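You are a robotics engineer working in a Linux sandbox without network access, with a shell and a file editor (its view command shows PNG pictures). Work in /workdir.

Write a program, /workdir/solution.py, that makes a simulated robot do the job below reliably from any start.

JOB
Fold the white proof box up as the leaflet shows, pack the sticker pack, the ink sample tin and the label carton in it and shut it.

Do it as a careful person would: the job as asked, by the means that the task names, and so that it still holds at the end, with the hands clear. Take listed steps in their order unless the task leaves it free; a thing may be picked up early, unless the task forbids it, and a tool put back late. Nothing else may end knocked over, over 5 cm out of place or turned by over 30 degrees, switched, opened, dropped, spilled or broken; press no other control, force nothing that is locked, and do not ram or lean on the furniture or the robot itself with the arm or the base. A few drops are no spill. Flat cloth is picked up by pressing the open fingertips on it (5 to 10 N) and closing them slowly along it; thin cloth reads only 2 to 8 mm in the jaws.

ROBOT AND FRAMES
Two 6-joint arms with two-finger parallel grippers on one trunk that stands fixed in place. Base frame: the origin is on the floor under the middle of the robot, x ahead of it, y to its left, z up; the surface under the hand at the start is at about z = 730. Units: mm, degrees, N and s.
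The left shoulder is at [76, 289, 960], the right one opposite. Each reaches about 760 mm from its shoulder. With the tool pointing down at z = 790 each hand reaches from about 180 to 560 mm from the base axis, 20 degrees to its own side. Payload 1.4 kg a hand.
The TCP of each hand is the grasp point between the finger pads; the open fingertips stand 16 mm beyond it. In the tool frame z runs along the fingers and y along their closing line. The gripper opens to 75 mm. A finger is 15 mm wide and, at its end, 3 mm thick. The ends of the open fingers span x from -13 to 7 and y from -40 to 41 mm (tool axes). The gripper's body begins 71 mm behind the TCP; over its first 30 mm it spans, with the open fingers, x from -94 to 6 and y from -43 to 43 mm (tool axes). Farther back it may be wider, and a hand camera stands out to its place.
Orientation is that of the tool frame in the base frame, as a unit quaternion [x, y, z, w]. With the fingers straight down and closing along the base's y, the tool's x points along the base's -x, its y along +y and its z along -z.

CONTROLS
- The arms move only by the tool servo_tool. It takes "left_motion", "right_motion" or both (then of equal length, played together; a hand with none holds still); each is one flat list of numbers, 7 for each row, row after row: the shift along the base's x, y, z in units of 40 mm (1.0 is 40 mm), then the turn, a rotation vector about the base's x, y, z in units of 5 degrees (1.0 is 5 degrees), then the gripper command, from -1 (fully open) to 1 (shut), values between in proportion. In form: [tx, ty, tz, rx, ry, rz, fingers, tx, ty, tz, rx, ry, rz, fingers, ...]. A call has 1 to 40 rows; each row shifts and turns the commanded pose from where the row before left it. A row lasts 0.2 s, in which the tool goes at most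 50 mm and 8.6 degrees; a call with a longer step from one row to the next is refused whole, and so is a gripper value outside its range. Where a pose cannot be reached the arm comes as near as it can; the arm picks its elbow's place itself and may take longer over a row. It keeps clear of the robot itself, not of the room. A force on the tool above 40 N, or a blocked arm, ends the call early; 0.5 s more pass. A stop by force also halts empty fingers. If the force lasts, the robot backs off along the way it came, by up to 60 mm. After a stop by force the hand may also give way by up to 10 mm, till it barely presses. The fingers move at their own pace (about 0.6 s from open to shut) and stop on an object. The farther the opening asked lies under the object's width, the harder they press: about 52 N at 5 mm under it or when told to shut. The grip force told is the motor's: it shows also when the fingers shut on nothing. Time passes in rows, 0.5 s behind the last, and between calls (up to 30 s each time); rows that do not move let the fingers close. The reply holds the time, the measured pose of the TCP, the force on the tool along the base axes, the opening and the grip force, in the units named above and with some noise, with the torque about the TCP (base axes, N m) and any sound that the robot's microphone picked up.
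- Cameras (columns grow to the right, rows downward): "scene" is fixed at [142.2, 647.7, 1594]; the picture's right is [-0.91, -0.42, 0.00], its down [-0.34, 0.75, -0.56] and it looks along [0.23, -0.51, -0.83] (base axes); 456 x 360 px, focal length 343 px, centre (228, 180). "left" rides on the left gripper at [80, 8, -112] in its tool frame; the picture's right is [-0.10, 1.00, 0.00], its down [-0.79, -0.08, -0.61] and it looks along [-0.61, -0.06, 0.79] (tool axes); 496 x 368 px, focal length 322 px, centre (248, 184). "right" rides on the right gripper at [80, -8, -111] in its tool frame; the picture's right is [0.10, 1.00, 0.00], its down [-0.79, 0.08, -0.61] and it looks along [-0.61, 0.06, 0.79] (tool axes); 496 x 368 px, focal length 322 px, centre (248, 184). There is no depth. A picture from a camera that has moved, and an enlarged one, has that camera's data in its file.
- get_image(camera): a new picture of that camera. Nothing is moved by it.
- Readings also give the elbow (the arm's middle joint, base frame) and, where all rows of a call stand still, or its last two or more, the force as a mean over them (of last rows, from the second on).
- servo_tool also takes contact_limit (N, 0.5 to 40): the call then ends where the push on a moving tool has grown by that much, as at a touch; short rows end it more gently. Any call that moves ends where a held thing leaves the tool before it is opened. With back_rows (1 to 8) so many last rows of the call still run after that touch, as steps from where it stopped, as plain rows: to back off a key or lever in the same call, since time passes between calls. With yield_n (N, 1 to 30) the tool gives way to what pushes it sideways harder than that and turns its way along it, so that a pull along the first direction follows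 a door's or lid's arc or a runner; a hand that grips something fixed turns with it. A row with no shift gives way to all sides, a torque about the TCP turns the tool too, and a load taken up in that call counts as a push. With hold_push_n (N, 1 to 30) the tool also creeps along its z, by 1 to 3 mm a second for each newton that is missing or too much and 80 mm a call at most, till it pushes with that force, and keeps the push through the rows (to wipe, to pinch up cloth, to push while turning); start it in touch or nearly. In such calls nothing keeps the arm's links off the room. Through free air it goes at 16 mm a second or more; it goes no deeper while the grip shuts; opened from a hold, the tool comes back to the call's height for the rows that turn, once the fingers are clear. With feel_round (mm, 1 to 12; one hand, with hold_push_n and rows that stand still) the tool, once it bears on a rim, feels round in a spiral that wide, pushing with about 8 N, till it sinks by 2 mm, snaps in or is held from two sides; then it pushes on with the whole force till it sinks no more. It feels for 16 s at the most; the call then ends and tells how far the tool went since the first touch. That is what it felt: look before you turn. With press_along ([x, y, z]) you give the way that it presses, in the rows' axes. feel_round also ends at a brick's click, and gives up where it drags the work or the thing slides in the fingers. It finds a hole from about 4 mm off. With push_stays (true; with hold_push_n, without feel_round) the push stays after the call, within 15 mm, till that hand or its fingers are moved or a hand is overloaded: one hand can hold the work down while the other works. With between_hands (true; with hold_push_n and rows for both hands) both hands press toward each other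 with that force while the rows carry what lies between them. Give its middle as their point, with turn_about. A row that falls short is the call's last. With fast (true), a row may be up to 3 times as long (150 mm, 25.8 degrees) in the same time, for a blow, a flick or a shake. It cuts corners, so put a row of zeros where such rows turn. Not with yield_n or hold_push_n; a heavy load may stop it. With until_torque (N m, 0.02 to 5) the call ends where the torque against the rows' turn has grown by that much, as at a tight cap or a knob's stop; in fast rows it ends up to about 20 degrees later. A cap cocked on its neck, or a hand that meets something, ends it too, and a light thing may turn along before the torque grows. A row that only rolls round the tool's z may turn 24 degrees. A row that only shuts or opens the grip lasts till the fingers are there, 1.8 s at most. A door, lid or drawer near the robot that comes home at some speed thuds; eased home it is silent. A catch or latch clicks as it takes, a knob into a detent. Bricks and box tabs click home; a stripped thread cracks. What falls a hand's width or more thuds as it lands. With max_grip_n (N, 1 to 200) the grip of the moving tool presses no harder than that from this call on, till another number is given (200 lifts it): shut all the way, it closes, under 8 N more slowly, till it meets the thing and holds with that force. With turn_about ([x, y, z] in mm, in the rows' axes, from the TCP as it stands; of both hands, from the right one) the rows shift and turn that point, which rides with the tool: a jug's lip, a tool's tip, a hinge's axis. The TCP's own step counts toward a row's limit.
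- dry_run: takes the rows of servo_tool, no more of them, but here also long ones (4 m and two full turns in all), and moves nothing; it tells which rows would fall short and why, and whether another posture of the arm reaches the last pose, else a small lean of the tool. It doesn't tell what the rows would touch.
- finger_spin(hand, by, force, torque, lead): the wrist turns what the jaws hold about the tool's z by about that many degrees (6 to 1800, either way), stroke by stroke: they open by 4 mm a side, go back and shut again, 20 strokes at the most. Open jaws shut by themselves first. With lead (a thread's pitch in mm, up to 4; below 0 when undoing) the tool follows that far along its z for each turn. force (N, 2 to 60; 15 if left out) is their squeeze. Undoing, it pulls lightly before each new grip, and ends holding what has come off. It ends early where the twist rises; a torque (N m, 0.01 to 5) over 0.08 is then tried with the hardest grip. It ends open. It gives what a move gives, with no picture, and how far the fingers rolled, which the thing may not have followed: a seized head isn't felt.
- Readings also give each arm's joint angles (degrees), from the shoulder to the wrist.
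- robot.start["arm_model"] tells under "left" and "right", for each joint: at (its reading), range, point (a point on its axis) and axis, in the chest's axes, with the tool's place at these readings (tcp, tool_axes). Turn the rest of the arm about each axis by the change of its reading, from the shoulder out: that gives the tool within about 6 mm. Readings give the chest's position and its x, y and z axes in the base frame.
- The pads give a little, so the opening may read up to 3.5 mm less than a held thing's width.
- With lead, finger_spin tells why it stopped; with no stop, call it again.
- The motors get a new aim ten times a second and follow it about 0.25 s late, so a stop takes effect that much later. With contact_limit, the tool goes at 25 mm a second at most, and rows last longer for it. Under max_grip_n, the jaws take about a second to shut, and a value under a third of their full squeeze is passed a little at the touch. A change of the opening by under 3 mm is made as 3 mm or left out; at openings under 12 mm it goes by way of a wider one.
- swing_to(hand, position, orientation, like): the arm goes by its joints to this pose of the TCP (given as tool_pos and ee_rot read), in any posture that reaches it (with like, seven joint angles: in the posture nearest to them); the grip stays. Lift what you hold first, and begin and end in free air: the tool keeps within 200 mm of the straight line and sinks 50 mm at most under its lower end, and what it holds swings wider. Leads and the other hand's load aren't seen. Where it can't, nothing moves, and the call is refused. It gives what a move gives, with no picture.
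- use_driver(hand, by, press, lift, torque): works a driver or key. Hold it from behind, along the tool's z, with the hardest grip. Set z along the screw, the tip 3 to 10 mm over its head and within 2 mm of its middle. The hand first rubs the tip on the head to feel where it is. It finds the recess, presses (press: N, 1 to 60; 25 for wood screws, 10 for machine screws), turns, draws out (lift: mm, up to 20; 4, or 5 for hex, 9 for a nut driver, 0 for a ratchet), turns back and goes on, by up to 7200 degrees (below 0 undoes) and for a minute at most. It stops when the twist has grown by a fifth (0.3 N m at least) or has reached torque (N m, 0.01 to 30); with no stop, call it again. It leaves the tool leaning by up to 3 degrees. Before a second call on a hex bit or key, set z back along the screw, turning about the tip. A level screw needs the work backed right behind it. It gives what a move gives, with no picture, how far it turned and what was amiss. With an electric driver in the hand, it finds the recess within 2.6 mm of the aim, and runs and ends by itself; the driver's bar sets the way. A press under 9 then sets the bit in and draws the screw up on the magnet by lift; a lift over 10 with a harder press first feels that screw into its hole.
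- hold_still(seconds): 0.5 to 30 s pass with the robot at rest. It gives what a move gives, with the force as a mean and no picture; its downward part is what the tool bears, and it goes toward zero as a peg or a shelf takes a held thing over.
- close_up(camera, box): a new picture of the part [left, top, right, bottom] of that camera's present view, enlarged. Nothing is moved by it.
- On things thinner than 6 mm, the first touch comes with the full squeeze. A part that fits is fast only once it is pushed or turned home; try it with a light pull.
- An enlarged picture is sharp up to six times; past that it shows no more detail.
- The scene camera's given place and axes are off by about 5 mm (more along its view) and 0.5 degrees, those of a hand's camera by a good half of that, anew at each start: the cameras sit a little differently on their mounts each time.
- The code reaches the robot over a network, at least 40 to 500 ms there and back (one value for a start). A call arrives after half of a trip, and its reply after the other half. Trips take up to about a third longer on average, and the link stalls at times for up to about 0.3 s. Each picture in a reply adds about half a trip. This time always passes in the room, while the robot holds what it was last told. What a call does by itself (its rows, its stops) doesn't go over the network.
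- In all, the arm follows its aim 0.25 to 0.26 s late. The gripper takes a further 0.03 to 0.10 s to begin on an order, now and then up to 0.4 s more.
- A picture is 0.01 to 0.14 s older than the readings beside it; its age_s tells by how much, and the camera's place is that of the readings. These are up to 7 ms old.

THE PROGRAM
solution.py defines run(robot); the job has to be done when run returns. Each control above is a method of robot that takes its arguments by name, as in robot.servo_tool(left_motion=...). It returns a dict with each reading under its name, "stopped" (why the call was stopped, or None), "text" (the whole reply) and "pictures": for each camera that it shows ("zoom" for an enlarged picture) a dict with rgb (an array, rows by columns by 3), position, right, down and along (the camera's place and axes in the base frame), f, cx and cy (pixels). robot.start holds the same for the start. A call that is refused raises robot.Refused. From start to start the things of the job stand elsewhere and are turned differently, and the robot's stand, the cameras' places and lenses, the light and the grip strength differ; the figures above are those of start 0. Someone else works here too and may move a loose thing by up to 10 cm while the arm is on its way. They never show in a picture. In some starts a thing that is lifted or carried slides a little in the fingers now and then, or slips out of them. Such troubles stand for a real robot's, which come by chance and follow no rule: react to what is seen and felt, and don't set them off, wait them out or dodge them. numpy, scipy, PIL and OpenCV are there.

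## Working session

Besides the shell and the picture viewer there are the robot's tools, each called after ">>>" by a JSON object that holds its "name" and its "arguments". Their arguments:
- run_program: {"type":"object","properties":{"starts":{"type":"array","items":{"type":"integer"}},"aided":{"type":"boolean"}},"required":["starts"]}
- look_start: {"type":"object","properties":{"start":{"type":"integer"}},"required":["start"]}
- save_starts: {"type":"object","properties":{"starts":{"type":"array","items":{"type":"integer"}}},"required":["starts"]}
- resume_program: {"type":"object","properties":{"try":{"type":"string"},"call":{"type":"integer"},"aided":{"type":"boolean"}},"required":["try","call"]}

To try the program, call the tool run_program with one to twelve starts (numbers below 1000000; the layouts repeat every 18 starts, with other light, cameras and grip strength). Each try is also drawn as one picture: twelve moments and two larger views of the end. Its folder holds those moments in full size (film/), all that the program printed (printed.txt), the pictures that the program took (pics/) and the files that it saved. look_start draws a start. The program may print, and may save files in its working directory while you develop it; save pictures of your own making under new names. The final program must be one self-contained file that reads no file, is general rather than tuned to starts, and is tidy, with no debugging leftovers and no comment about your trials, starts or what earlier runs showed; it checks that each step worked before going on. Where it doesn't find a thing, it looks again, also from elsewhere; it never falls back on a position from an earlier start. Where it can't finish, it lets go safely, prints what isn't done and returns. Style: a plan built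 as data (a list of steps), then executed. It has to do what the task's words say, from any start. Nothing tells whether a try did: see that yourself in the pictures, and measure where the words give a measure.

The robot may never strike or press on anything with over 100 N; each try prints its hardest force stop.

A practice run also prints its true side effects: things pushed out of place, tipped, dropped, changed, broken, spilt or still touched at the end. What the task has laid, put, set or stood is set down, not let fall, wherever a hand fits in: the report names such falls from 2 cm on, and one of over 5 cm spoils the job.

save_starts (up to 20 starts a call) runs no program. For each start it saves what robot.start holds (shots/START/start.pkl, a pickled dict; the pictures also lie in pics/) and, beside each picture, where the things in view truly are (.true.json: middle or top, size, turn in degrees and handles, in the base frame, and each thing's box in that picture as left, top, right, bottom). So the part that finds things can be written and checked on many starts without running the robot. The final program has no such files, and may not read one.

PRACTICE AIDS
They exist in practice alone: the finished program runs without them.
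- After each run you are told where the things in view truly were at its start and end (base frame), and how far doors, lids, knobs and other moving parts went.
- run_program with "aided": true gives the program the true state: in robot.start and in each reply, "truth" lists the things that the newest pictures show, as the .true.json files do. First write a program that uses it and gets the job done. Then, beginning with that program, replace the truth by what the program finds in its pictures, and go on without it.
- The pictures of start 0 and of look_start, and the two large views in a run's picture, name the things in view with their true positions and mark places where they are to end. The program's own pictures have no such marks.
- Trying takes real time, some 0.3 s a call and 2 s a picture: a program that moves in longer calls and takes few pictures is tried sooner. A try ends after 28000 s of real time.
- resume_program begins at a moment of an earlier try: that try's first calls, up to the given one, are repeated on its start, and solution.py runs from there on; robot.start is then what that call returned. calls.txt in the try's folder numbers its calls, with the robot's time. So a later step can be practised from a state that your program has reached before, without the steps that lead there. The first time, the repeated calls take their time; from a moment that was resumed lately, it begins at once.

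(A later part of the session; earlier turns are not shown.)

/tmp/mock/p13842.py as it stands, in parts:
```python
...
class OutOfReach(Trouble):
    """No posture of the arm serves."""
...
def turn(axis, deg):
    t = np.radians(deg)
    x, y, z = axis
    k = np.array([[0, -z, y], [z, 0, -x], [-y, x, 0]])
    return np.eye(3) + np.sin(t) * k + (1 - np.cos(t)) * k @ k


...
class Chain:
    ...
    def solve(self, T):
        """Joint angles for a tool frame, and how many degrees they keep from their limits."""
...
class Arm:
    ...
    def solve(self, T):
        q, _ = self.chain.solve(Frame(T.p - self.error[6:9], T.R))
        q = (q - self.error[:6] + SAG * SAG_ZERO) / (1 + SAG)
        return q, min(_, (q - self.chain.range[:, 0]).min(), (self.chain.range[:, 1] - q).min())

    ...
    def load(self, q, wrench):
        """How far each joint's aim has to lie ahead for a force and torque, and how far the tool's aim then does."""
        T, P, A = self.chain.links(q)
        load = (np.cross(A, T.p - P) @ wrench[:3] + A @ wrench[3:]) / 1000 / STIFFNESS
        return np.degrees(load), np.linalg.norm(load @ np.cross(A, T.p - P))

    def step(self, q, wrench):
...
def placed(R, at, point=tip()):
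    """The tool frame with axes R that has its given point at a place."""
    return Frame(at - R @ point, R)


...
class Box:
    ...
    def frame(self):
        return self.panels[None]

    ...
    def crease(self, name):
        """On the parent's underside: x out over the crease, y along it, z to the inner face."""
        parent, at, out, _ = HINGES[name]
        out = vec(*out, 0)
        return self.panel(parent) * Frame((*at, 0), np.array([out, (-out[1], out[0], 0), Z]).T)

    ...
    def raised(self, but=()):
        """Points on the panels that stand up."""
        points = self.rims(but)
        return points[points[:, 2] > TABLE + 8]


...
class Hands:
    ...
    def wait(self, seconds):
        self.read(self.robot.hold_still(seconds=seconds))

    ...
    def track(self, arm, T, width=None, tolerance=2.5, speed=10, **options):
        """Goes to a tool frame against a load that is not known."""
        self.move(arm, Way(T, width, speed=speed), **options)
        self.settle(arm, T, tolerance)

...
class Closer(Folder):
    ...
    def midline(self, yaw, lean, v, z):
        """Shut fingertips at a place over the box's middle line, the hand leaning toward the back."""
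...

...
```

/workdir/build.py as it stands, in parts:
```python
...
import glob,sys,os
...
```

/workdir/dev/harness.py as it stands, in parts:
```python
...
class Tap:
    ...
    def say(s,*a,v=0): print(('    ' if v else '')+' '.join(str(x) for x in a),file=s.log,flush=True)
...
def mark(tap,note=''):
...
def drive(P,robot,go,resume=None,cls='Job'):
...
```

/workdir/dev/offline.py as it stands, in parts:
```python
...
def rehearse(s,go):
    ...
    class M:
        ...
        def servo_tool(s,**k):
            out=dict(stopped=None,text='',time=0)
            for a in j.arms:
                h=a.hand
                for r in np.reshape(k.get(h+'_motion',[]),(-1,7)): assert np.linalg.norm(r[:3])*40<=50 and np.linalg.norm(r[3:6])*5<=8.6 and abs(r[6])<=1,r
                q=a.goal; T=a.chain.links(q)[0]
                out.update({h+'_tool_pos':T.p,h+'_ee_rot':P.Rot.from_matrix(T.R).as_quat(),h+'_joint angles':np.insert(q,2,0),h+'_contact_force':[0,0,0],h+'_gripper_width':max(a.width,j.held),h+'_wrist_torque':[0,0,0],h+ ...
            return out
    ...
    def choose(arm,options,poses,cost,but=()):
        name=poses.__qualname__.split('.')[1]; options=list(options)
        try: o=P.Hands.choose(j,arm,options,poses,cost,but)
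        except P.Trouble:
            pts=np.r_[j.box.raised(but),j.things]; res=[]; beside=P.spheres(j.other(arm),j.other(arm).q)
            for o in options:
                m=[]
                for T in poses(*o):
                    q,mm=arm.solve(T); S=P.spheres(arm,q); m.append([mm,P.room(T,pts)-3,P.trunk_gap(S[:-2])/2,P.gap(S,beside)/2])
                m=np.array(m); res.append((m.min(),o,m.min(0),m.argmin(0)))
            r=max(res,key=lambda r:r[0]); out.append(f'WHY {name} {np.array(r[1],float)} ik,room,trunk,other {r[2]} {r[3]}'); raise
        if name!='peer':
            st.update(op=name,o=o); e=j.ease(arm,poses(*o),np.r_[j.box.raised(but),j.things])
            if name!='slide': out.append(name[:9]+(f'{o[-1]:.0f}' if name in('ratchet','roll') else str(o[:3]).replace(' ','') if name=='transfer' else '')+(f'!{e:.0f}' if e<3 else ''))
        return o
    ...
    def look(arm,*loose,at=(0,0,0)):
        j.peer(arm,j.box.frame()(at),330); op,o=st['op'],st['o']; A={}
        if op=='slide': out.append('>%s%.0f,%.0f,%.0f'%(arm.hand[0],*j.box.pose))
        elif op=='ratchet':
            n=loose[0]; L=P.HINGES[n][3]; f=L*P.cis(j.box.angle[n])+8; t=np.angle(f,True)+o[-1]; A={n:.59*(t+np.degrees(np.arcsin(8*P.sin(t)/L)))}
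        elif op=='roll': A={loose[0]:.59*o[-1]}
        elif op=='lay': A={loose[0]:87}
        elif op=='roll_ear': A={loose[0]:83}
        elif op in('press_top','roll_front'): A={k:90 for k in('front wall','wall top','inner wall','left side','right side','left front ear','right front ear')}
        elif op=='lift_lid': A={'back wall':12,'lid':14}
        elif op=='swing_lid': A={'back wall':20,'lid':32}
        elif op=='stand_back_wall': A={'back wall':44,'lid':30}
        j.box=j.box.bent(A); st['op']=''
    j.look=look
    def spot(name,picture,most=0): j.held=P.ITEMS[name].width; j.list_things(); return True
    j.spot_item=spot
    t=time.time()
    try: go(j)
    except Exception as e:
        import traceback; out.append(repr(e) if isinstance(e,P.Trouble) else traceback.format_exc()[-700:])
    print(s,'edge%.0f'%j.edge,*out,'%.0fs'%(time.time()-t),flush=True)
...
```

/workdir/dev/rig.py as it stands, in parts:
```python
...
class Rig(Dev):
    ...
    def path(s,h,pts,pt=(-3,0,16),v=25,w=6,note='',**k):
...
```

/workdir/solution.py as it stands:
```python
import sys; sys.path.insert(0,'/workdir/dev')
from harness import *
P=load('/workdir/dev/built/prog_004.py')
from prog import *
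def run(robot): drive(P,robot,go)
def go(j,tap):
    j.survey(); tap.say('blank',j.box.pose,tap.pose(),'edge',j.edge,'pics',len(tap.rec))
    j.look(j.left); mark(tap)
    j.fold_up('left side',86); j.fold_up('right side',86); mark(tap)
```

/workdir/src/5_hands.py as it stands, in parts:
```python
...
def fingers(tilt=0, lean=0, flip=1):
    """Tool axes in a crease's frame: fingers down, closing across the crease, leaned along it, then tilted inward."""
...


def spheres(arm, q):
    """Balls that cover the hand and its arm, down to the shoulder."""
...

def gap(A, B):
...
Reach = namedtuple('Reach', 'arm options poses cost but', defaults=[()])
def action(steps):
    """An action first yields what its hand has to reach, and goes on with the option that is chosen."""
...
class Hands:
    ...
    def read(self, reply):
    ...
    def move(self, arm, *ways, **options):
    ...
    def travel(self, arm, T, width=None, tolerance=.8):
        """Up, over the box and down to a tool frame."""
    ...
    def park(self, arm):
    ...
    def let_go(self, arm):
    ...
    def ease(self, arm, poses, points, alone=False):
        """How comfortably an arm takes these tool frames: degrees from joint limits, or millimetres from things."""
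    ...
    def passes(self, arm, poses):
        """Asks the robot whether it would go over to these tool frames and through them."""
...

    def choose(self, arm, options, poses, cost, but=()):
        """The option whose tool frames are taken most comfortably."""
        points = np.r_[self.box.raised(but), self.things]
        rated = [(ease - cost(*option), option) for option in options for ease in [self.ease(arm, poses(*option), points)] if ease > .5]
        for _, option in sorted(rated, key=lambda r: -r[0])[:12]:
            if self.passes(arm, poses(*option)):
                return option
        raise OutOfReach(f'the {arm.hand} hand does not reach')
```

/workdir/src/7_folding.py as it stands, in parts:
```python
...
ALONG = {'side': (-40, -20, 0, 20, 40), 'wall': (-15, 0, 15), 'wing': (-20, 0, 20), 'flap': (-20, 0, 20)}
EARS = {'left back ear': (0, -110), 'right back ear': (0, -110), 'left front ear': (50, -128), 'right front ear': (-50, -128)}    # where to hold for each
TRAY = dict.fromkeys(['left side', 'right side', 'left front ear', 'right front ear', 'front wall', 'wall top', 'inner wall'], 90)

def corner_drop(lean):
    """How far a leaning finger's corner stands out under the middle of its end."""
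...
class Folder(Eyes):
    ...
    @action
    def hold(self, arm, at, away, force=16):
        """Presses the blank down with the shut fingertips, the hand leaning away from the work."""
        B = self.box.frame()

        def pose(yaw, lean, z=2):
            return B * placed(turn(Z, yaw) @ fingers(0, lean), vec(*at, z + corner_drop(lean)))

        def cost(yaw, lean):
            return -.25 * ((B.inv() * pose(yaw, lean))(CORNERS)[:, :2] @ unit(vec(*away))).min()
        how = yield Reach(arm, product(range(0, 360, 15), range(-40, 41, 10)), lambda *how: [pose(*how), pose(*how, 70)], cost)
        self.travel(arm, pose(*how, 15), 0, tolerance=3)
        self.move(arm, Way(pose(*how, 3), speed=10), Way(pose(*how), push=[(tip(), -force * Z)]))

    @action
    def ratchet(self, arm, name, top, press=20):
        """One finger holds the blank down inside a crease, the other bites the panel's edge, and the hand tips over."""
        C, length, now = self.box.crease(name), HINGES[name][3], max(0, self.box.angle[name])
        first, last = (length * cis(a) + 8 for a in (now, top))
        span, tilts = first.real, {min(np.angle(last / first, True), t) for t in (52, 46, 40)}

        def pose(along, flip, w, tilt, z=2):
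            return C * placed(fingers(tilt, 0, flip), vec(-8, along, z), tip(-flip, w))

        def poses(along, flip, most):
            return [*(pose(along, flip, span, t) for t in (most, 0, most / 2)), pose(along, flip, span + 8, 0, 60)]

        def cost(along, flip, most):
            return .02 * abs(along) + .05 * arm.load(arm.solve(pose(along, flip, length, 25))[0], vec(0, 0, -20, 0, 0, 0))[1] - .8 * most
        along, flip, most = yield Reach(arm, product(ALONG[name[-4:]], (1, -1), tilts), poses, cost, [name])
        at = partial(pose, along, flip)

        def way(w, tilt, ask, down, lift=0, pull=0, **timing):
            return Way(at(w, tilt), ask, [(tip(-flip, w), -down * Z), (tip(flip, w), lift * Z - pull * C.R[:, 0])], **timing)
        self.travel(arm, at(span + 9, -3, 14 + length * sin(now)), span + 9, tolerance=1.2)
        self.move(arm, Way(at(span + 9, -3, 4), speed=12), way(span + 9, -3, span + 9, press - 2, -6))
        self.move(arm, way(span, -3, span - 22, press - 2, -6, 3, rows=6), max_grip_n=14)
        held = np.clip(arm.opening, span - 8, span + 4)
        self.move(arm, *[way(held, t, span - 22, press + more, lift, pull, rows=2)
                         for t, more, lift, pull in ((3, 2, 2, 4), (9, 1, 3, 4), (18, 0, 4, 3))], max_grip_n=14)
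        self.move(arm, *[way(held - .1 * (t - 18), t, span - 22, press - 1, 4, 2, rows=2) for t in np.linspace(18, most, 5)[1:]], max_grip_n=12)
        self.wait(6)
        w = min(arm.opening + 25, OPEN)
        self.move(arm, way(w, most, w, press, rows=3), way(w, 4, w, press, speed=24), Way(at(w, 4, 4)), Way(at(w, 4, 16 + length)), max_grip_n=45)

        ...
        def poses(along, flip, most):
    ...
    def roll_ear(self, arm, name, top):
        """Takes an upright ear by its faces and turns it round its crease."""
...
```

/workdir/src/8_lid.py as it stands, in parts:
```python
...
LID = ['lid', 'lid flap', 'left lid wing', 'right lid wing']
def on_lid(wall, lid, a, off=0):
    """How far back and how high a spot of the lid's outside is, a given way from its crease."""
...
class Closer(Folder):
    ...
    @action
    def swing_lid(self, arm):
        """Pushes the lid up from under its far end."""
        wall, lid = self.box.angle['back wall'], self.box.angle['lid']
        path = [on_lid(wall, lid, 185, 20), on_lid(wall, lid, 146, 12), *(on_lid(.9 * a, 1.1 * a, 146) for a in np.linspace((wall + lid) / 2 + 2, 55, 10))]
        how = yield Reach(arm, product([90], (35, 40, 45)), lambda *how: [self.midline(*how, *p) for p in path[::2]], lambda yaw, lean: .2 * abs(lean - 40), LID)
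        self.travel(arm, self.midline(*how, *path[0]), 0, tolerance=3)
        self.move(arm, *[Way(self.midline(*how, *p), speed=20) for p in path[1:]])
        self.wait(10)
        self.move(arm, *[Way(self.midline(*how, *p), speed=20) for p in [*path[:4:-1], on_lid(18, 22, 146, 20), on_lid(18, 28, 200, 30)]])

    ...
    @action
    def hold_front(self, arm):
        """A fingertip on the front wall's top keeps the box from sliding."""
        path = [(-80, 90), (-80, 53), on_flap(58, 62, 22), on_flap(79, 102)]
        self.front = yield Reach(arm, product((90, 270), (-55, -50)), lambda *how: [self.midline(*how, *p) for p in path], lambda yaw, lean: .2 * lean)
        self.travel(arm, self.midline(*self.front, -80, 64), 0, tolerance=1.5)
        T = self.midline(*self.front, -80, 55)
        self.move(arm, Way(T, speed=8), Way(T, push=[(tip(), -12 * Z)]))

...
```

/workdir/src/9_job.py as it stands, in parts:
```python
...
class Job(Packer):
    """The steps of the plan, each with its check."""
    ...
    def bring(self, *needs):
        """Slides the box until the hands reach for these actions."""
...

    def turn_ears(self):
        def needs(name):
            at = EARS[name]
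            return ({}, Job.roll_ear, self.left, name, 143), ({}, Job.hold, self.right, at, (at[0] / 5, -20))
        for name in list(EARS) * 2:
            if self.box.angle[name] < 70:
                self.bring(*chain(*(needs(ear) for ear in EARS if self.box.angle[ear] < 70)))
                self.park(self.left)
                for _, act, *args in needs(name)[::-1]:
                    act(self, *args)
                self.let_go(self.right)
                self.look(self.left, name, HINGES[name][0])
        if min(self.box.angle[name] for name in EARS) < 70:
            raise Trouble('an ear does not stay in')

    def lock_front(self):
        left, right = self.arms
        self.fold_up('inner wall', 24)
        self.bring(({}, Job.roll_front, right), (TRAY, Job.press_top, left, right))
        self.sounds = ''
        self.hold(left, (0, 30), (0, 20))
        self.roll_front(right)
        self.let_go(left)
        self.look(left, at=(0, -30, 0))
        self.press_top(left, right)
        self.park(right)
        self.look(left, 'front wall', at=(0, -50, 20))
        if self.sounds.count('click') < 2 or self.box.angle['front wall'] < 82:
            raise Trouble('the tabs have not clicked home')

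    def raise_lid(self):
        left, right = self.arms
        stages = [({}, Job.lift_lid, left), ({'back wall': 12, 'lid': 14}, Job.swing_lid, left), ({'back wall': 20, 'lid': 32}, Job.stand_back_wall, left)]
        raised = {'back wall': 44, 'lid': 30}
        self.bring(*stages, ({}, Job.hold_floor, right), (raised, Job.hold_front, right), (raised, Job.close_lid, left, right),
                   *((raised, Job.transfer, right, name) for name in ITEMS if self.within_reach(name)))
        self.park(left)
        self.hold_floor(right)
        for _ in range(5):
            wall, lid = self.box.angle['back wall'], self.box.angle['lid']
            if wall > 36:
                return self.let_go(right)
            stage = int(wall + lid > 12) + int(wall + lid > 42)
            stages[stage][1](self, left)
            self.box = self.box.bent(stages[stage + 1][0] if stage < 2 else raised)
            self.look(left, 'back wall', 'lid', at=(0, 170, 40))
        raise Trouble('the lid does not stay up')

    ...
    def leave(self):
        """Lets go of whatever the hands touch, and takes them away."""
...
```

```bash
cd /workdir; python3 - <<'EOF'
p='src/7_folding.py'; s=open(p).read()
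old=s[s.index("    @action\n    def hold("):s.index("    @action\n    def ratchet")]
s=s.replace(old,'''    @action
    def hold(self, arm, spots, work):
        """Presses the blank down at one of these spots with the shut fingertips, well clear of the other hand's work."""
        def pose(u, v, yaw, lean, z=2):
            return self.box.frame() * placed(turn(Z, yaw) @ fingers(0, lean), vec(u, v, z + corner_drop(lean)))
        options = [(*spot, yaw, lean) for spot in spots for yaw in range(0, 360, 30) for lean in range(-40, 41, 20)]
        swept = self.swept(*work)
        how = yield Reach(arm, options, lambda *how: [pose(*how), pose(*how, 70)],
                          lambda *how: .05 * abs(how[3]) - .4 * min(70, gap(spheres(arm, arm.solve(pose(*how))[0]), swept)))
        self.travel(arm, pose(*how, 15), 0, tolerance=3)
        self.move(arm, Way(pose(*how, 3), speed=10), Way(pose(*how), push=[(tip(), -16 * Z)]))

''')
s=s.replace("EARS = {'left back ear': (0, -110), 'right back ear': (0, -110), 'left front ear': (50, -128), 'right front ear': (-50, -128)}    # where to hold for each\n","EARS = ['left back ear', 'right back ear', 'left front ear', 'right front ear']\n")
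open(p,'w').write(s)
p='src/5_hands.py'; s=open(p).read()
old=s[s.index("    def choose(self"):]
s=s.replace(old,'''    def ranked(self, arm, options, poses, cost, but=(), alone=False):
        """The options whose tool frames can be taken, the best first."""
        points = np.r_[self.box.raised(but), self.things]
        rated = [(ease - cost(*option), option) for option in options for ease in [self.ease(arm, poses(*option), points, alone)] if ease > .5]
        return [option for _, option in sorted(rated, key=lambda r: -r[0])]

    def choose(self, arm, options, poses, cost, but=()):
        for option in self.ranked(arm, options, poses, cost, but)[:12]:
            if self.passes(arm, poses(*option)):
                return option
        raise OutOfReach(f'the {arm.hand} hand does not reach')

    def swept(self, act, arm, *args):
        """Balls that cover the arm throughout an action."""
        reach = act.reach(self, arm, *args)
        frames = [T for option in self.ranked(*reach, alone=True)[:1] for T in reach.poses(*option)]
        return np.concatenate([spheres(arm, arm.q), *(spheres(arm, arm.solve(T)[0]) for T in frames)])
''')
open(p,'w').write(s)
p='src/9_job.py'; s=open(p).read()
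old=s[s.index("    def turn_ears"):s.index("        if min(self.box.angle[name] for name in EARS)")]
s=s.replace(old,'''    def turn_ears(self):
        left, right = self.arms
        for name in EARS * 2:
            if self.box.angle[name] < 70:
                self.bring(*(({}, Job.roll_ear, left, ear, 143) for ear in EARS if self.box.angle[ear] < 70))
                self.park(left)
                self.hold(right, product((-60, 0, 60), (-112, -168)), (Job.roll_ear, left, name, 143))
                self.roll_ear(left, name, 143)
                self.let_go(right)
                self.look(left, name, HINGES[name][0])
''')
s=s.replace("self.hold(left, (0, 30), (0, 20))","self.park(right)\n        self.hold(left, [(0, 20), (0, 45)], (Job.roll_front, right))")
open(p,'w').write(s)
p='dev/offline.py'; s=open(p).read()
s=s.replace("out=dict(stopped=None,text='',time=0)","out=dict(stopped=None,text='heard: click',time=0)").replace("if name=='transfer' else ''","if name in('transfer',) else ''")
open(p,'w').write(s)
EOF
python3 dev/offline.py 6 10 & python3 dev/offline.py 12 14; wait
```

```text
6 edge152 ratchet46 ratchet52 roll143!2 ratchet52 ratchet52 roll148 >l360,160,0 hold roll_ear hold roll_ear hold roll_ear hold roll_ear!1 ratchet37 hold roll_fron!3 press_top ratchet52 ratchet52 roll146!1 ratchet52 ratchet52 roll149 ratchet52 ratchet52 roll104 >l360,140,0 hold_floo lift_lid swing_lid stand_bac!3 OutOfReach('the left hand does not reach') 8s
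10 edge265 ratchet40 ratchet40 ratchet40 roll128 lay >l380,140,8 ratchet52 ratchet52 roll148 >l380,160,-8 hold roll_ear hold roll_ear hold roll_ear hold roll_ear ratchet37 hold roll_fron press_top ratchet40 ratchet40 ratchet40 roll134 lay >l360,160,0 ratchet52 ratchet52 roll149 ratchet52 ratchet52 roll104 >l360,140,0 hold_floo lift_lid swing_lid stand_bac OutOfReach('the left hand does not reach') 11s
12 edge247 >l460,120,45 ratchet52 ratchet52 roll140 lay >l420,120,45 ratchet52 ratchet52 roll148 >l380,180,0 hold roll_ear hold roll_ear hold roll_ear hold roll_ear!2 ratchet37 hold roll_fron press_top ratchet46 ratchet46 roll137 lay ratchet52 ratchet52 roll149 ratchet52 ratchet52 roll104 >l380,120,0 hold_floo lift_lid swing_lid stand_bac OutOfReach('the left hand does not reach') 25s
14 edge308 >l420,180,15 ratchet40 ratchet40 ratchet40 roll128 lay ratchet52 ratchet52 roll148!2 >l400,180,0 hold roll_ear hold roll_ear hold roll_ear hold roll_ear ratchet37 hold roll_fron press_top >l380,140,-15 ratchet46!2 ratchet46!1 roll134!2 lay >l380,140,0 ratchet52 ratchet52 roll149 ratchet52 ratchet52 roll104 hold_floo lift_lid swing_lid stand_bac OutOfReach('the left hand does not reach') 13s
```

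```bash
cd /workdir; sed -i 's|out.append(repr(e) if isinstance(e,P.Trouble) else traceback.format_exc()\[-700:\])|out.append(repr(e)+str([f.line[:90] for f in traceback.extract_tb(e.__traceback__)[2:] if f.name not in ("do","move","play","rows","<dictcomp>")][-2:]) if isinstance(e,P.Trouble) else traceback.format_exc()[-700:])|' dev/offline.py; python3 dev/offline.py 6 | cut -c280-
```

```text
loo lift_lid swing_lid stand_bac!3 OutOfReach('the left hand does not reach')['self.travel(arm, pose(lean, wall, 170, 60), 0, tolerance=5)', 'if self.move(arm, Way(first, speed=30), *detour, Way(last, width, speed=36, by_joints=True'] 8s
```

```bash
cd /workdir; grep -h -E "lift|pic" runs/069_start13/log.txt | tail -8 | cut -c1-150; grep -h -B3 -A3 lifted runs/06[5-9]_start13/log.txt | cut -c1-150 | tail -12; python3 - <<'EOF'
import sys; sys.path.insert(0,'/workdir/dev')
from lib import *
class R: start=pickle.load(open('/workdir/shots/13/start.pkl','rb'))
j=Job(R); L=j.left; j.box=Box((360,140,0))
for lean in (35,45,55):
  for v,z in ((140,18),(200,40),(260,30),(260,80),(285,115),(300,30),(260,200)):
    q,m=L.solve(j.midline(90,lean,v,z)); print(lean,v,z,q,'%.0f'%m)
EOF
```

```text
  pic19  [378. 131.  -5.] z 731.0 tilt 0 LID=31 FL=90
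  pic20  [378. 121.  -5.] z 731.0 tilt 0 BW=29 LID=26 FL=91
  pic21  [376. 108.  -5.] z 731.0 tilt 0 BW=34 LID=24
  pic22  [375. 104.  -5.] z 731.0 tilt 0 BW=91 LID=-39 FL=97 LBE=91 RBE=91
  pic23  [375. 104.  -5.] z 731.0 tilt 0 LID=-32 FL=94 LBE=94 RBE=94
  pic24  [375. 104.  -5.] z 731.0 tilt 0 LID=-28 LBE=109 RBE=109
  pic25  [359.   6.  -8.] z 731.0 tilt 0 BW=45 LID=-7 FL=75 LBE=86 RBE=86
  pic26 raised [359.   2.  -9.] z 736.0 tilt 3 BW=51 LID=0 FL=65 LBE=86
  pic3 lifted [367. 145.  -6.] z 731.0 tilt 0 BW=4 LID=8 FL=99
== call 407 
   dry every row is in reach
   choose 6.8 left (90, 35)
--
   choose 12 left (-1,)
    lift [  1.7 235.3 150.6] w 2.6 sq 18.2 F [ 1.1  0.6 -2.9] lead 10
  pic15  [378. 132.  -5.] z 731.0 tilt 0 BW=24 LID=25 FL=69
  pic16 lifted [378. 132.  -4.] z 731.0 tilt 0 BW=6 LID=9 FL=65
== call 442 
   dry every row is in reach
   choose 9.8 left (90, 35)
35 140 18 [-14.1  41.6 110.5  37.4  56.3 -16.9] 50
35 200 40 [-23.2  42.6 102.   50.9  58.2 -27.4] 37
35 260 30 [-31.2  49.9  91.   59.1  60.6 -36.2] 29
35 260 80 [-31.2  43.7  89.   67.4  60.6 -36.2] 21
35 285 115 [-34.2  43.6  80.5  77.6  61.7 -39.4] 10
35 300 30 [-35.9  54.7  81.5  66.2  62.3 -41.2] 22
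35 260 200 [-31.2  35.2  74.4  90.7  60.6 -36.2] -3
45 140 18 [-17.9  47.6 105.6  43.8  47.8 -24.3] 44
45 200 40 [-26.6  49.5  95.4  59.3  50.8 -35. ] 29
45 260 30 [-34.1  57.7  82.   69.7  54.2 -43.5] 18
45 260 80 [-34.1  51.4  81.1  77.   54.2 -43.5] 11
45 285 115 [-36.9  51.6  72.1  87.6  55.6 -46.5] 0
45 300 30 [-38.5  63.4  70.5  78.2  56.4 -48.1] 10
45 260 200 [-34.1  42.1  68.7  98.9  54.2 -43.5] -11
55 140 18 [-21.   55.1  98.9  53.1  40.2 -33.5] 35
55 200 40 [-29.3  57.7  87.4  70.   44.4 -44.1] 18
55 260 30 [-36.4  67.   71.2  82.4  48.7 -51.9] 6
55 260 80 [-36.4  60.2  71.9  88.5  48.7 -51.9] -1
55 285 115 [-39.1  60.7  62.5  99.3  50.5 -54.5] -11
55 300 30 [-40.6  73.9  56.8  92.5  51.5 -55.9] -5
55 260 200 [-36.4  49.8  62.7 108.5  48.7 -51.9] -20
```

```bash
cd /workdir; python3 - <<'EOF'
p='src/8_lid.py'; s=open(p).read()
old=s[s.index("    @action\n    def swing_lid"):s.index("    @action\n    def hold_front")]
s=s.replace(old,'''    def behind(self, wall, lid):
        """Where the fingertips come down behind the lid."""
        return self.midline(90, 35, on_lid(wall, lid, 163)[0] + 24, 24)

    @action
    def swing_lid(self, arm):
        """Pushes the lid up from under its far end."""
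        wall, lid = self.box.angle['back wall'], self.box.angle['lid']
        path = [on_lid(wall, lid, 146, 14), *(on_lid(.9 * a, 1.1 * a, 146) for a in np.linspace((wall + lid) / 2 + 2, 55, 10))]
        lean, = yield Reach(arm, product((35, 40, 45)), lambda lean: [self.behind(wall, lid), *(self.midline(90, lean, *p) for p in path[::2])],
                            lambda lean: .2 * abs(lean - 40), LID)
        self.travel(arm, self.behind(wall, lid), 0, tolerance=3)
        self.move(arm, *[Way(self.midline(90, lean, *p), speed=20) for p in path])
        self.wait(10)
        self.move(arm, *[Way(self.midline(90, lean, *p), speed=20) for p in path[:3:-1]], Way(self.behind(14, 22)))

    @action
    def stand_back_wall(self, arm):
        """Pushes the back wall upright from behind, near the lid's crease."""
        wall, lid = self.box.angle['back wall'], self.box.angle['lid']

        def pose(lean, angle, a, off=0):
            return self.midline(90, lean - .2 * (angle - 25), *on_lid(angle, lid, a, off))

        def poses(lean):
            return [self.behind(wall, lid), pose(lean, wall, 80, 40), pose(lean, wall, 6), pose(lean, 90, -6)]
        lean, = yield Reach(arm, product(range(45, 66, 5)), poses, lambda lean: -3 * lean, LID)
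        self.travel(arm, self.behind(wall, lid), 0, tolerance=5)
        self.move(arm, Way(pose(lean, wall, 80, 40)), Way(pose(lean, wall, 30, 14)), Way(pose(lean, wall, 6, 2), speed=10))
        for angle in np.linspace(wall, 90, 7)[1:]:
            self.track(arm, pose(lean, angle, 6 - .2 * (angle - wall)))
        self.wait(12)
        arm.extra[:] = 0
        self.move(arm, Way(pose(lean, 50, 0, 25)), Way(self.behind(25, 30)))

''')
open(p,'w').write(s)
p='src/9_job.py'; s=open(p).read()
s=s.replace("({'back wall': 12, 'lid': 14}, Job.swing_lid, left)","({'back wall': 6, 'lid': 9}, Job.swing_lid, left)").replace("int(wall + lid > 12)","int(wall + lid > 10)")
open(p,'w').write(s)
EOF
sed -i "s/{'back wall':12,'lid':14}/{'back wall':6,'lid':9}/" dev/offline.py
python3 dev/offline.py 6 10 | sed 's/.*roll104//' & python3 dev/offline.py 12 14| sed 's/.*roll104//'; wait
```

```text
 >l340,140,-8 hold_floo lift_lid swing_lid stand_bac!2 transfer(0,10,0) transfer(150,30,0) transfer(0,-10,0) hold_fron close_lid press_lid 10s
 >l360,120,0 hold_floo lift_lid swing_lid stand_bac transfer(0,0,0)!1 transfer(60,-30,0) transfer(180,-10,0) hold_fron close_lid press_lid 14s
 >l380,120,0 hold_floo lift_lid swing_lid stand_bac transfer(180,-30,0) transfer(120,-30,0)!1 transfer(0,-20,0) hold_fron close_lid press_lid 28s
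 hold_floo lift_lid swing_lid stand_bac transfer(180,-30,0) transfer(0,-30,8) draw_near transfer(0,-20,0) hold_fron close_lid press_lid 15s
```

```bash
cd /workdir; cat > dev/x_all.py <<'EOF'
def run(robot): drive(P,robot,go)
def go(j,tap): steps(P,j,tap,0)
EOF
cat >> dev/harness.py <<'EOF'
def steps(P,j,tap,first,last=99):
    for i,(what,step,*args) in list(enumerate(P.PLAN))[first:last]:
        step(j,*args)
        if i==0: tap.say('blank',j.box.pose,tap.pose(),'edge',j.edge,'pics',len(tap.rec)); j.look(j.left)
        mark(tap,f'{i} {what}')
    j.leave()
EOF
python3 build.py dev/x_all.py
```

```text
(no output)
```

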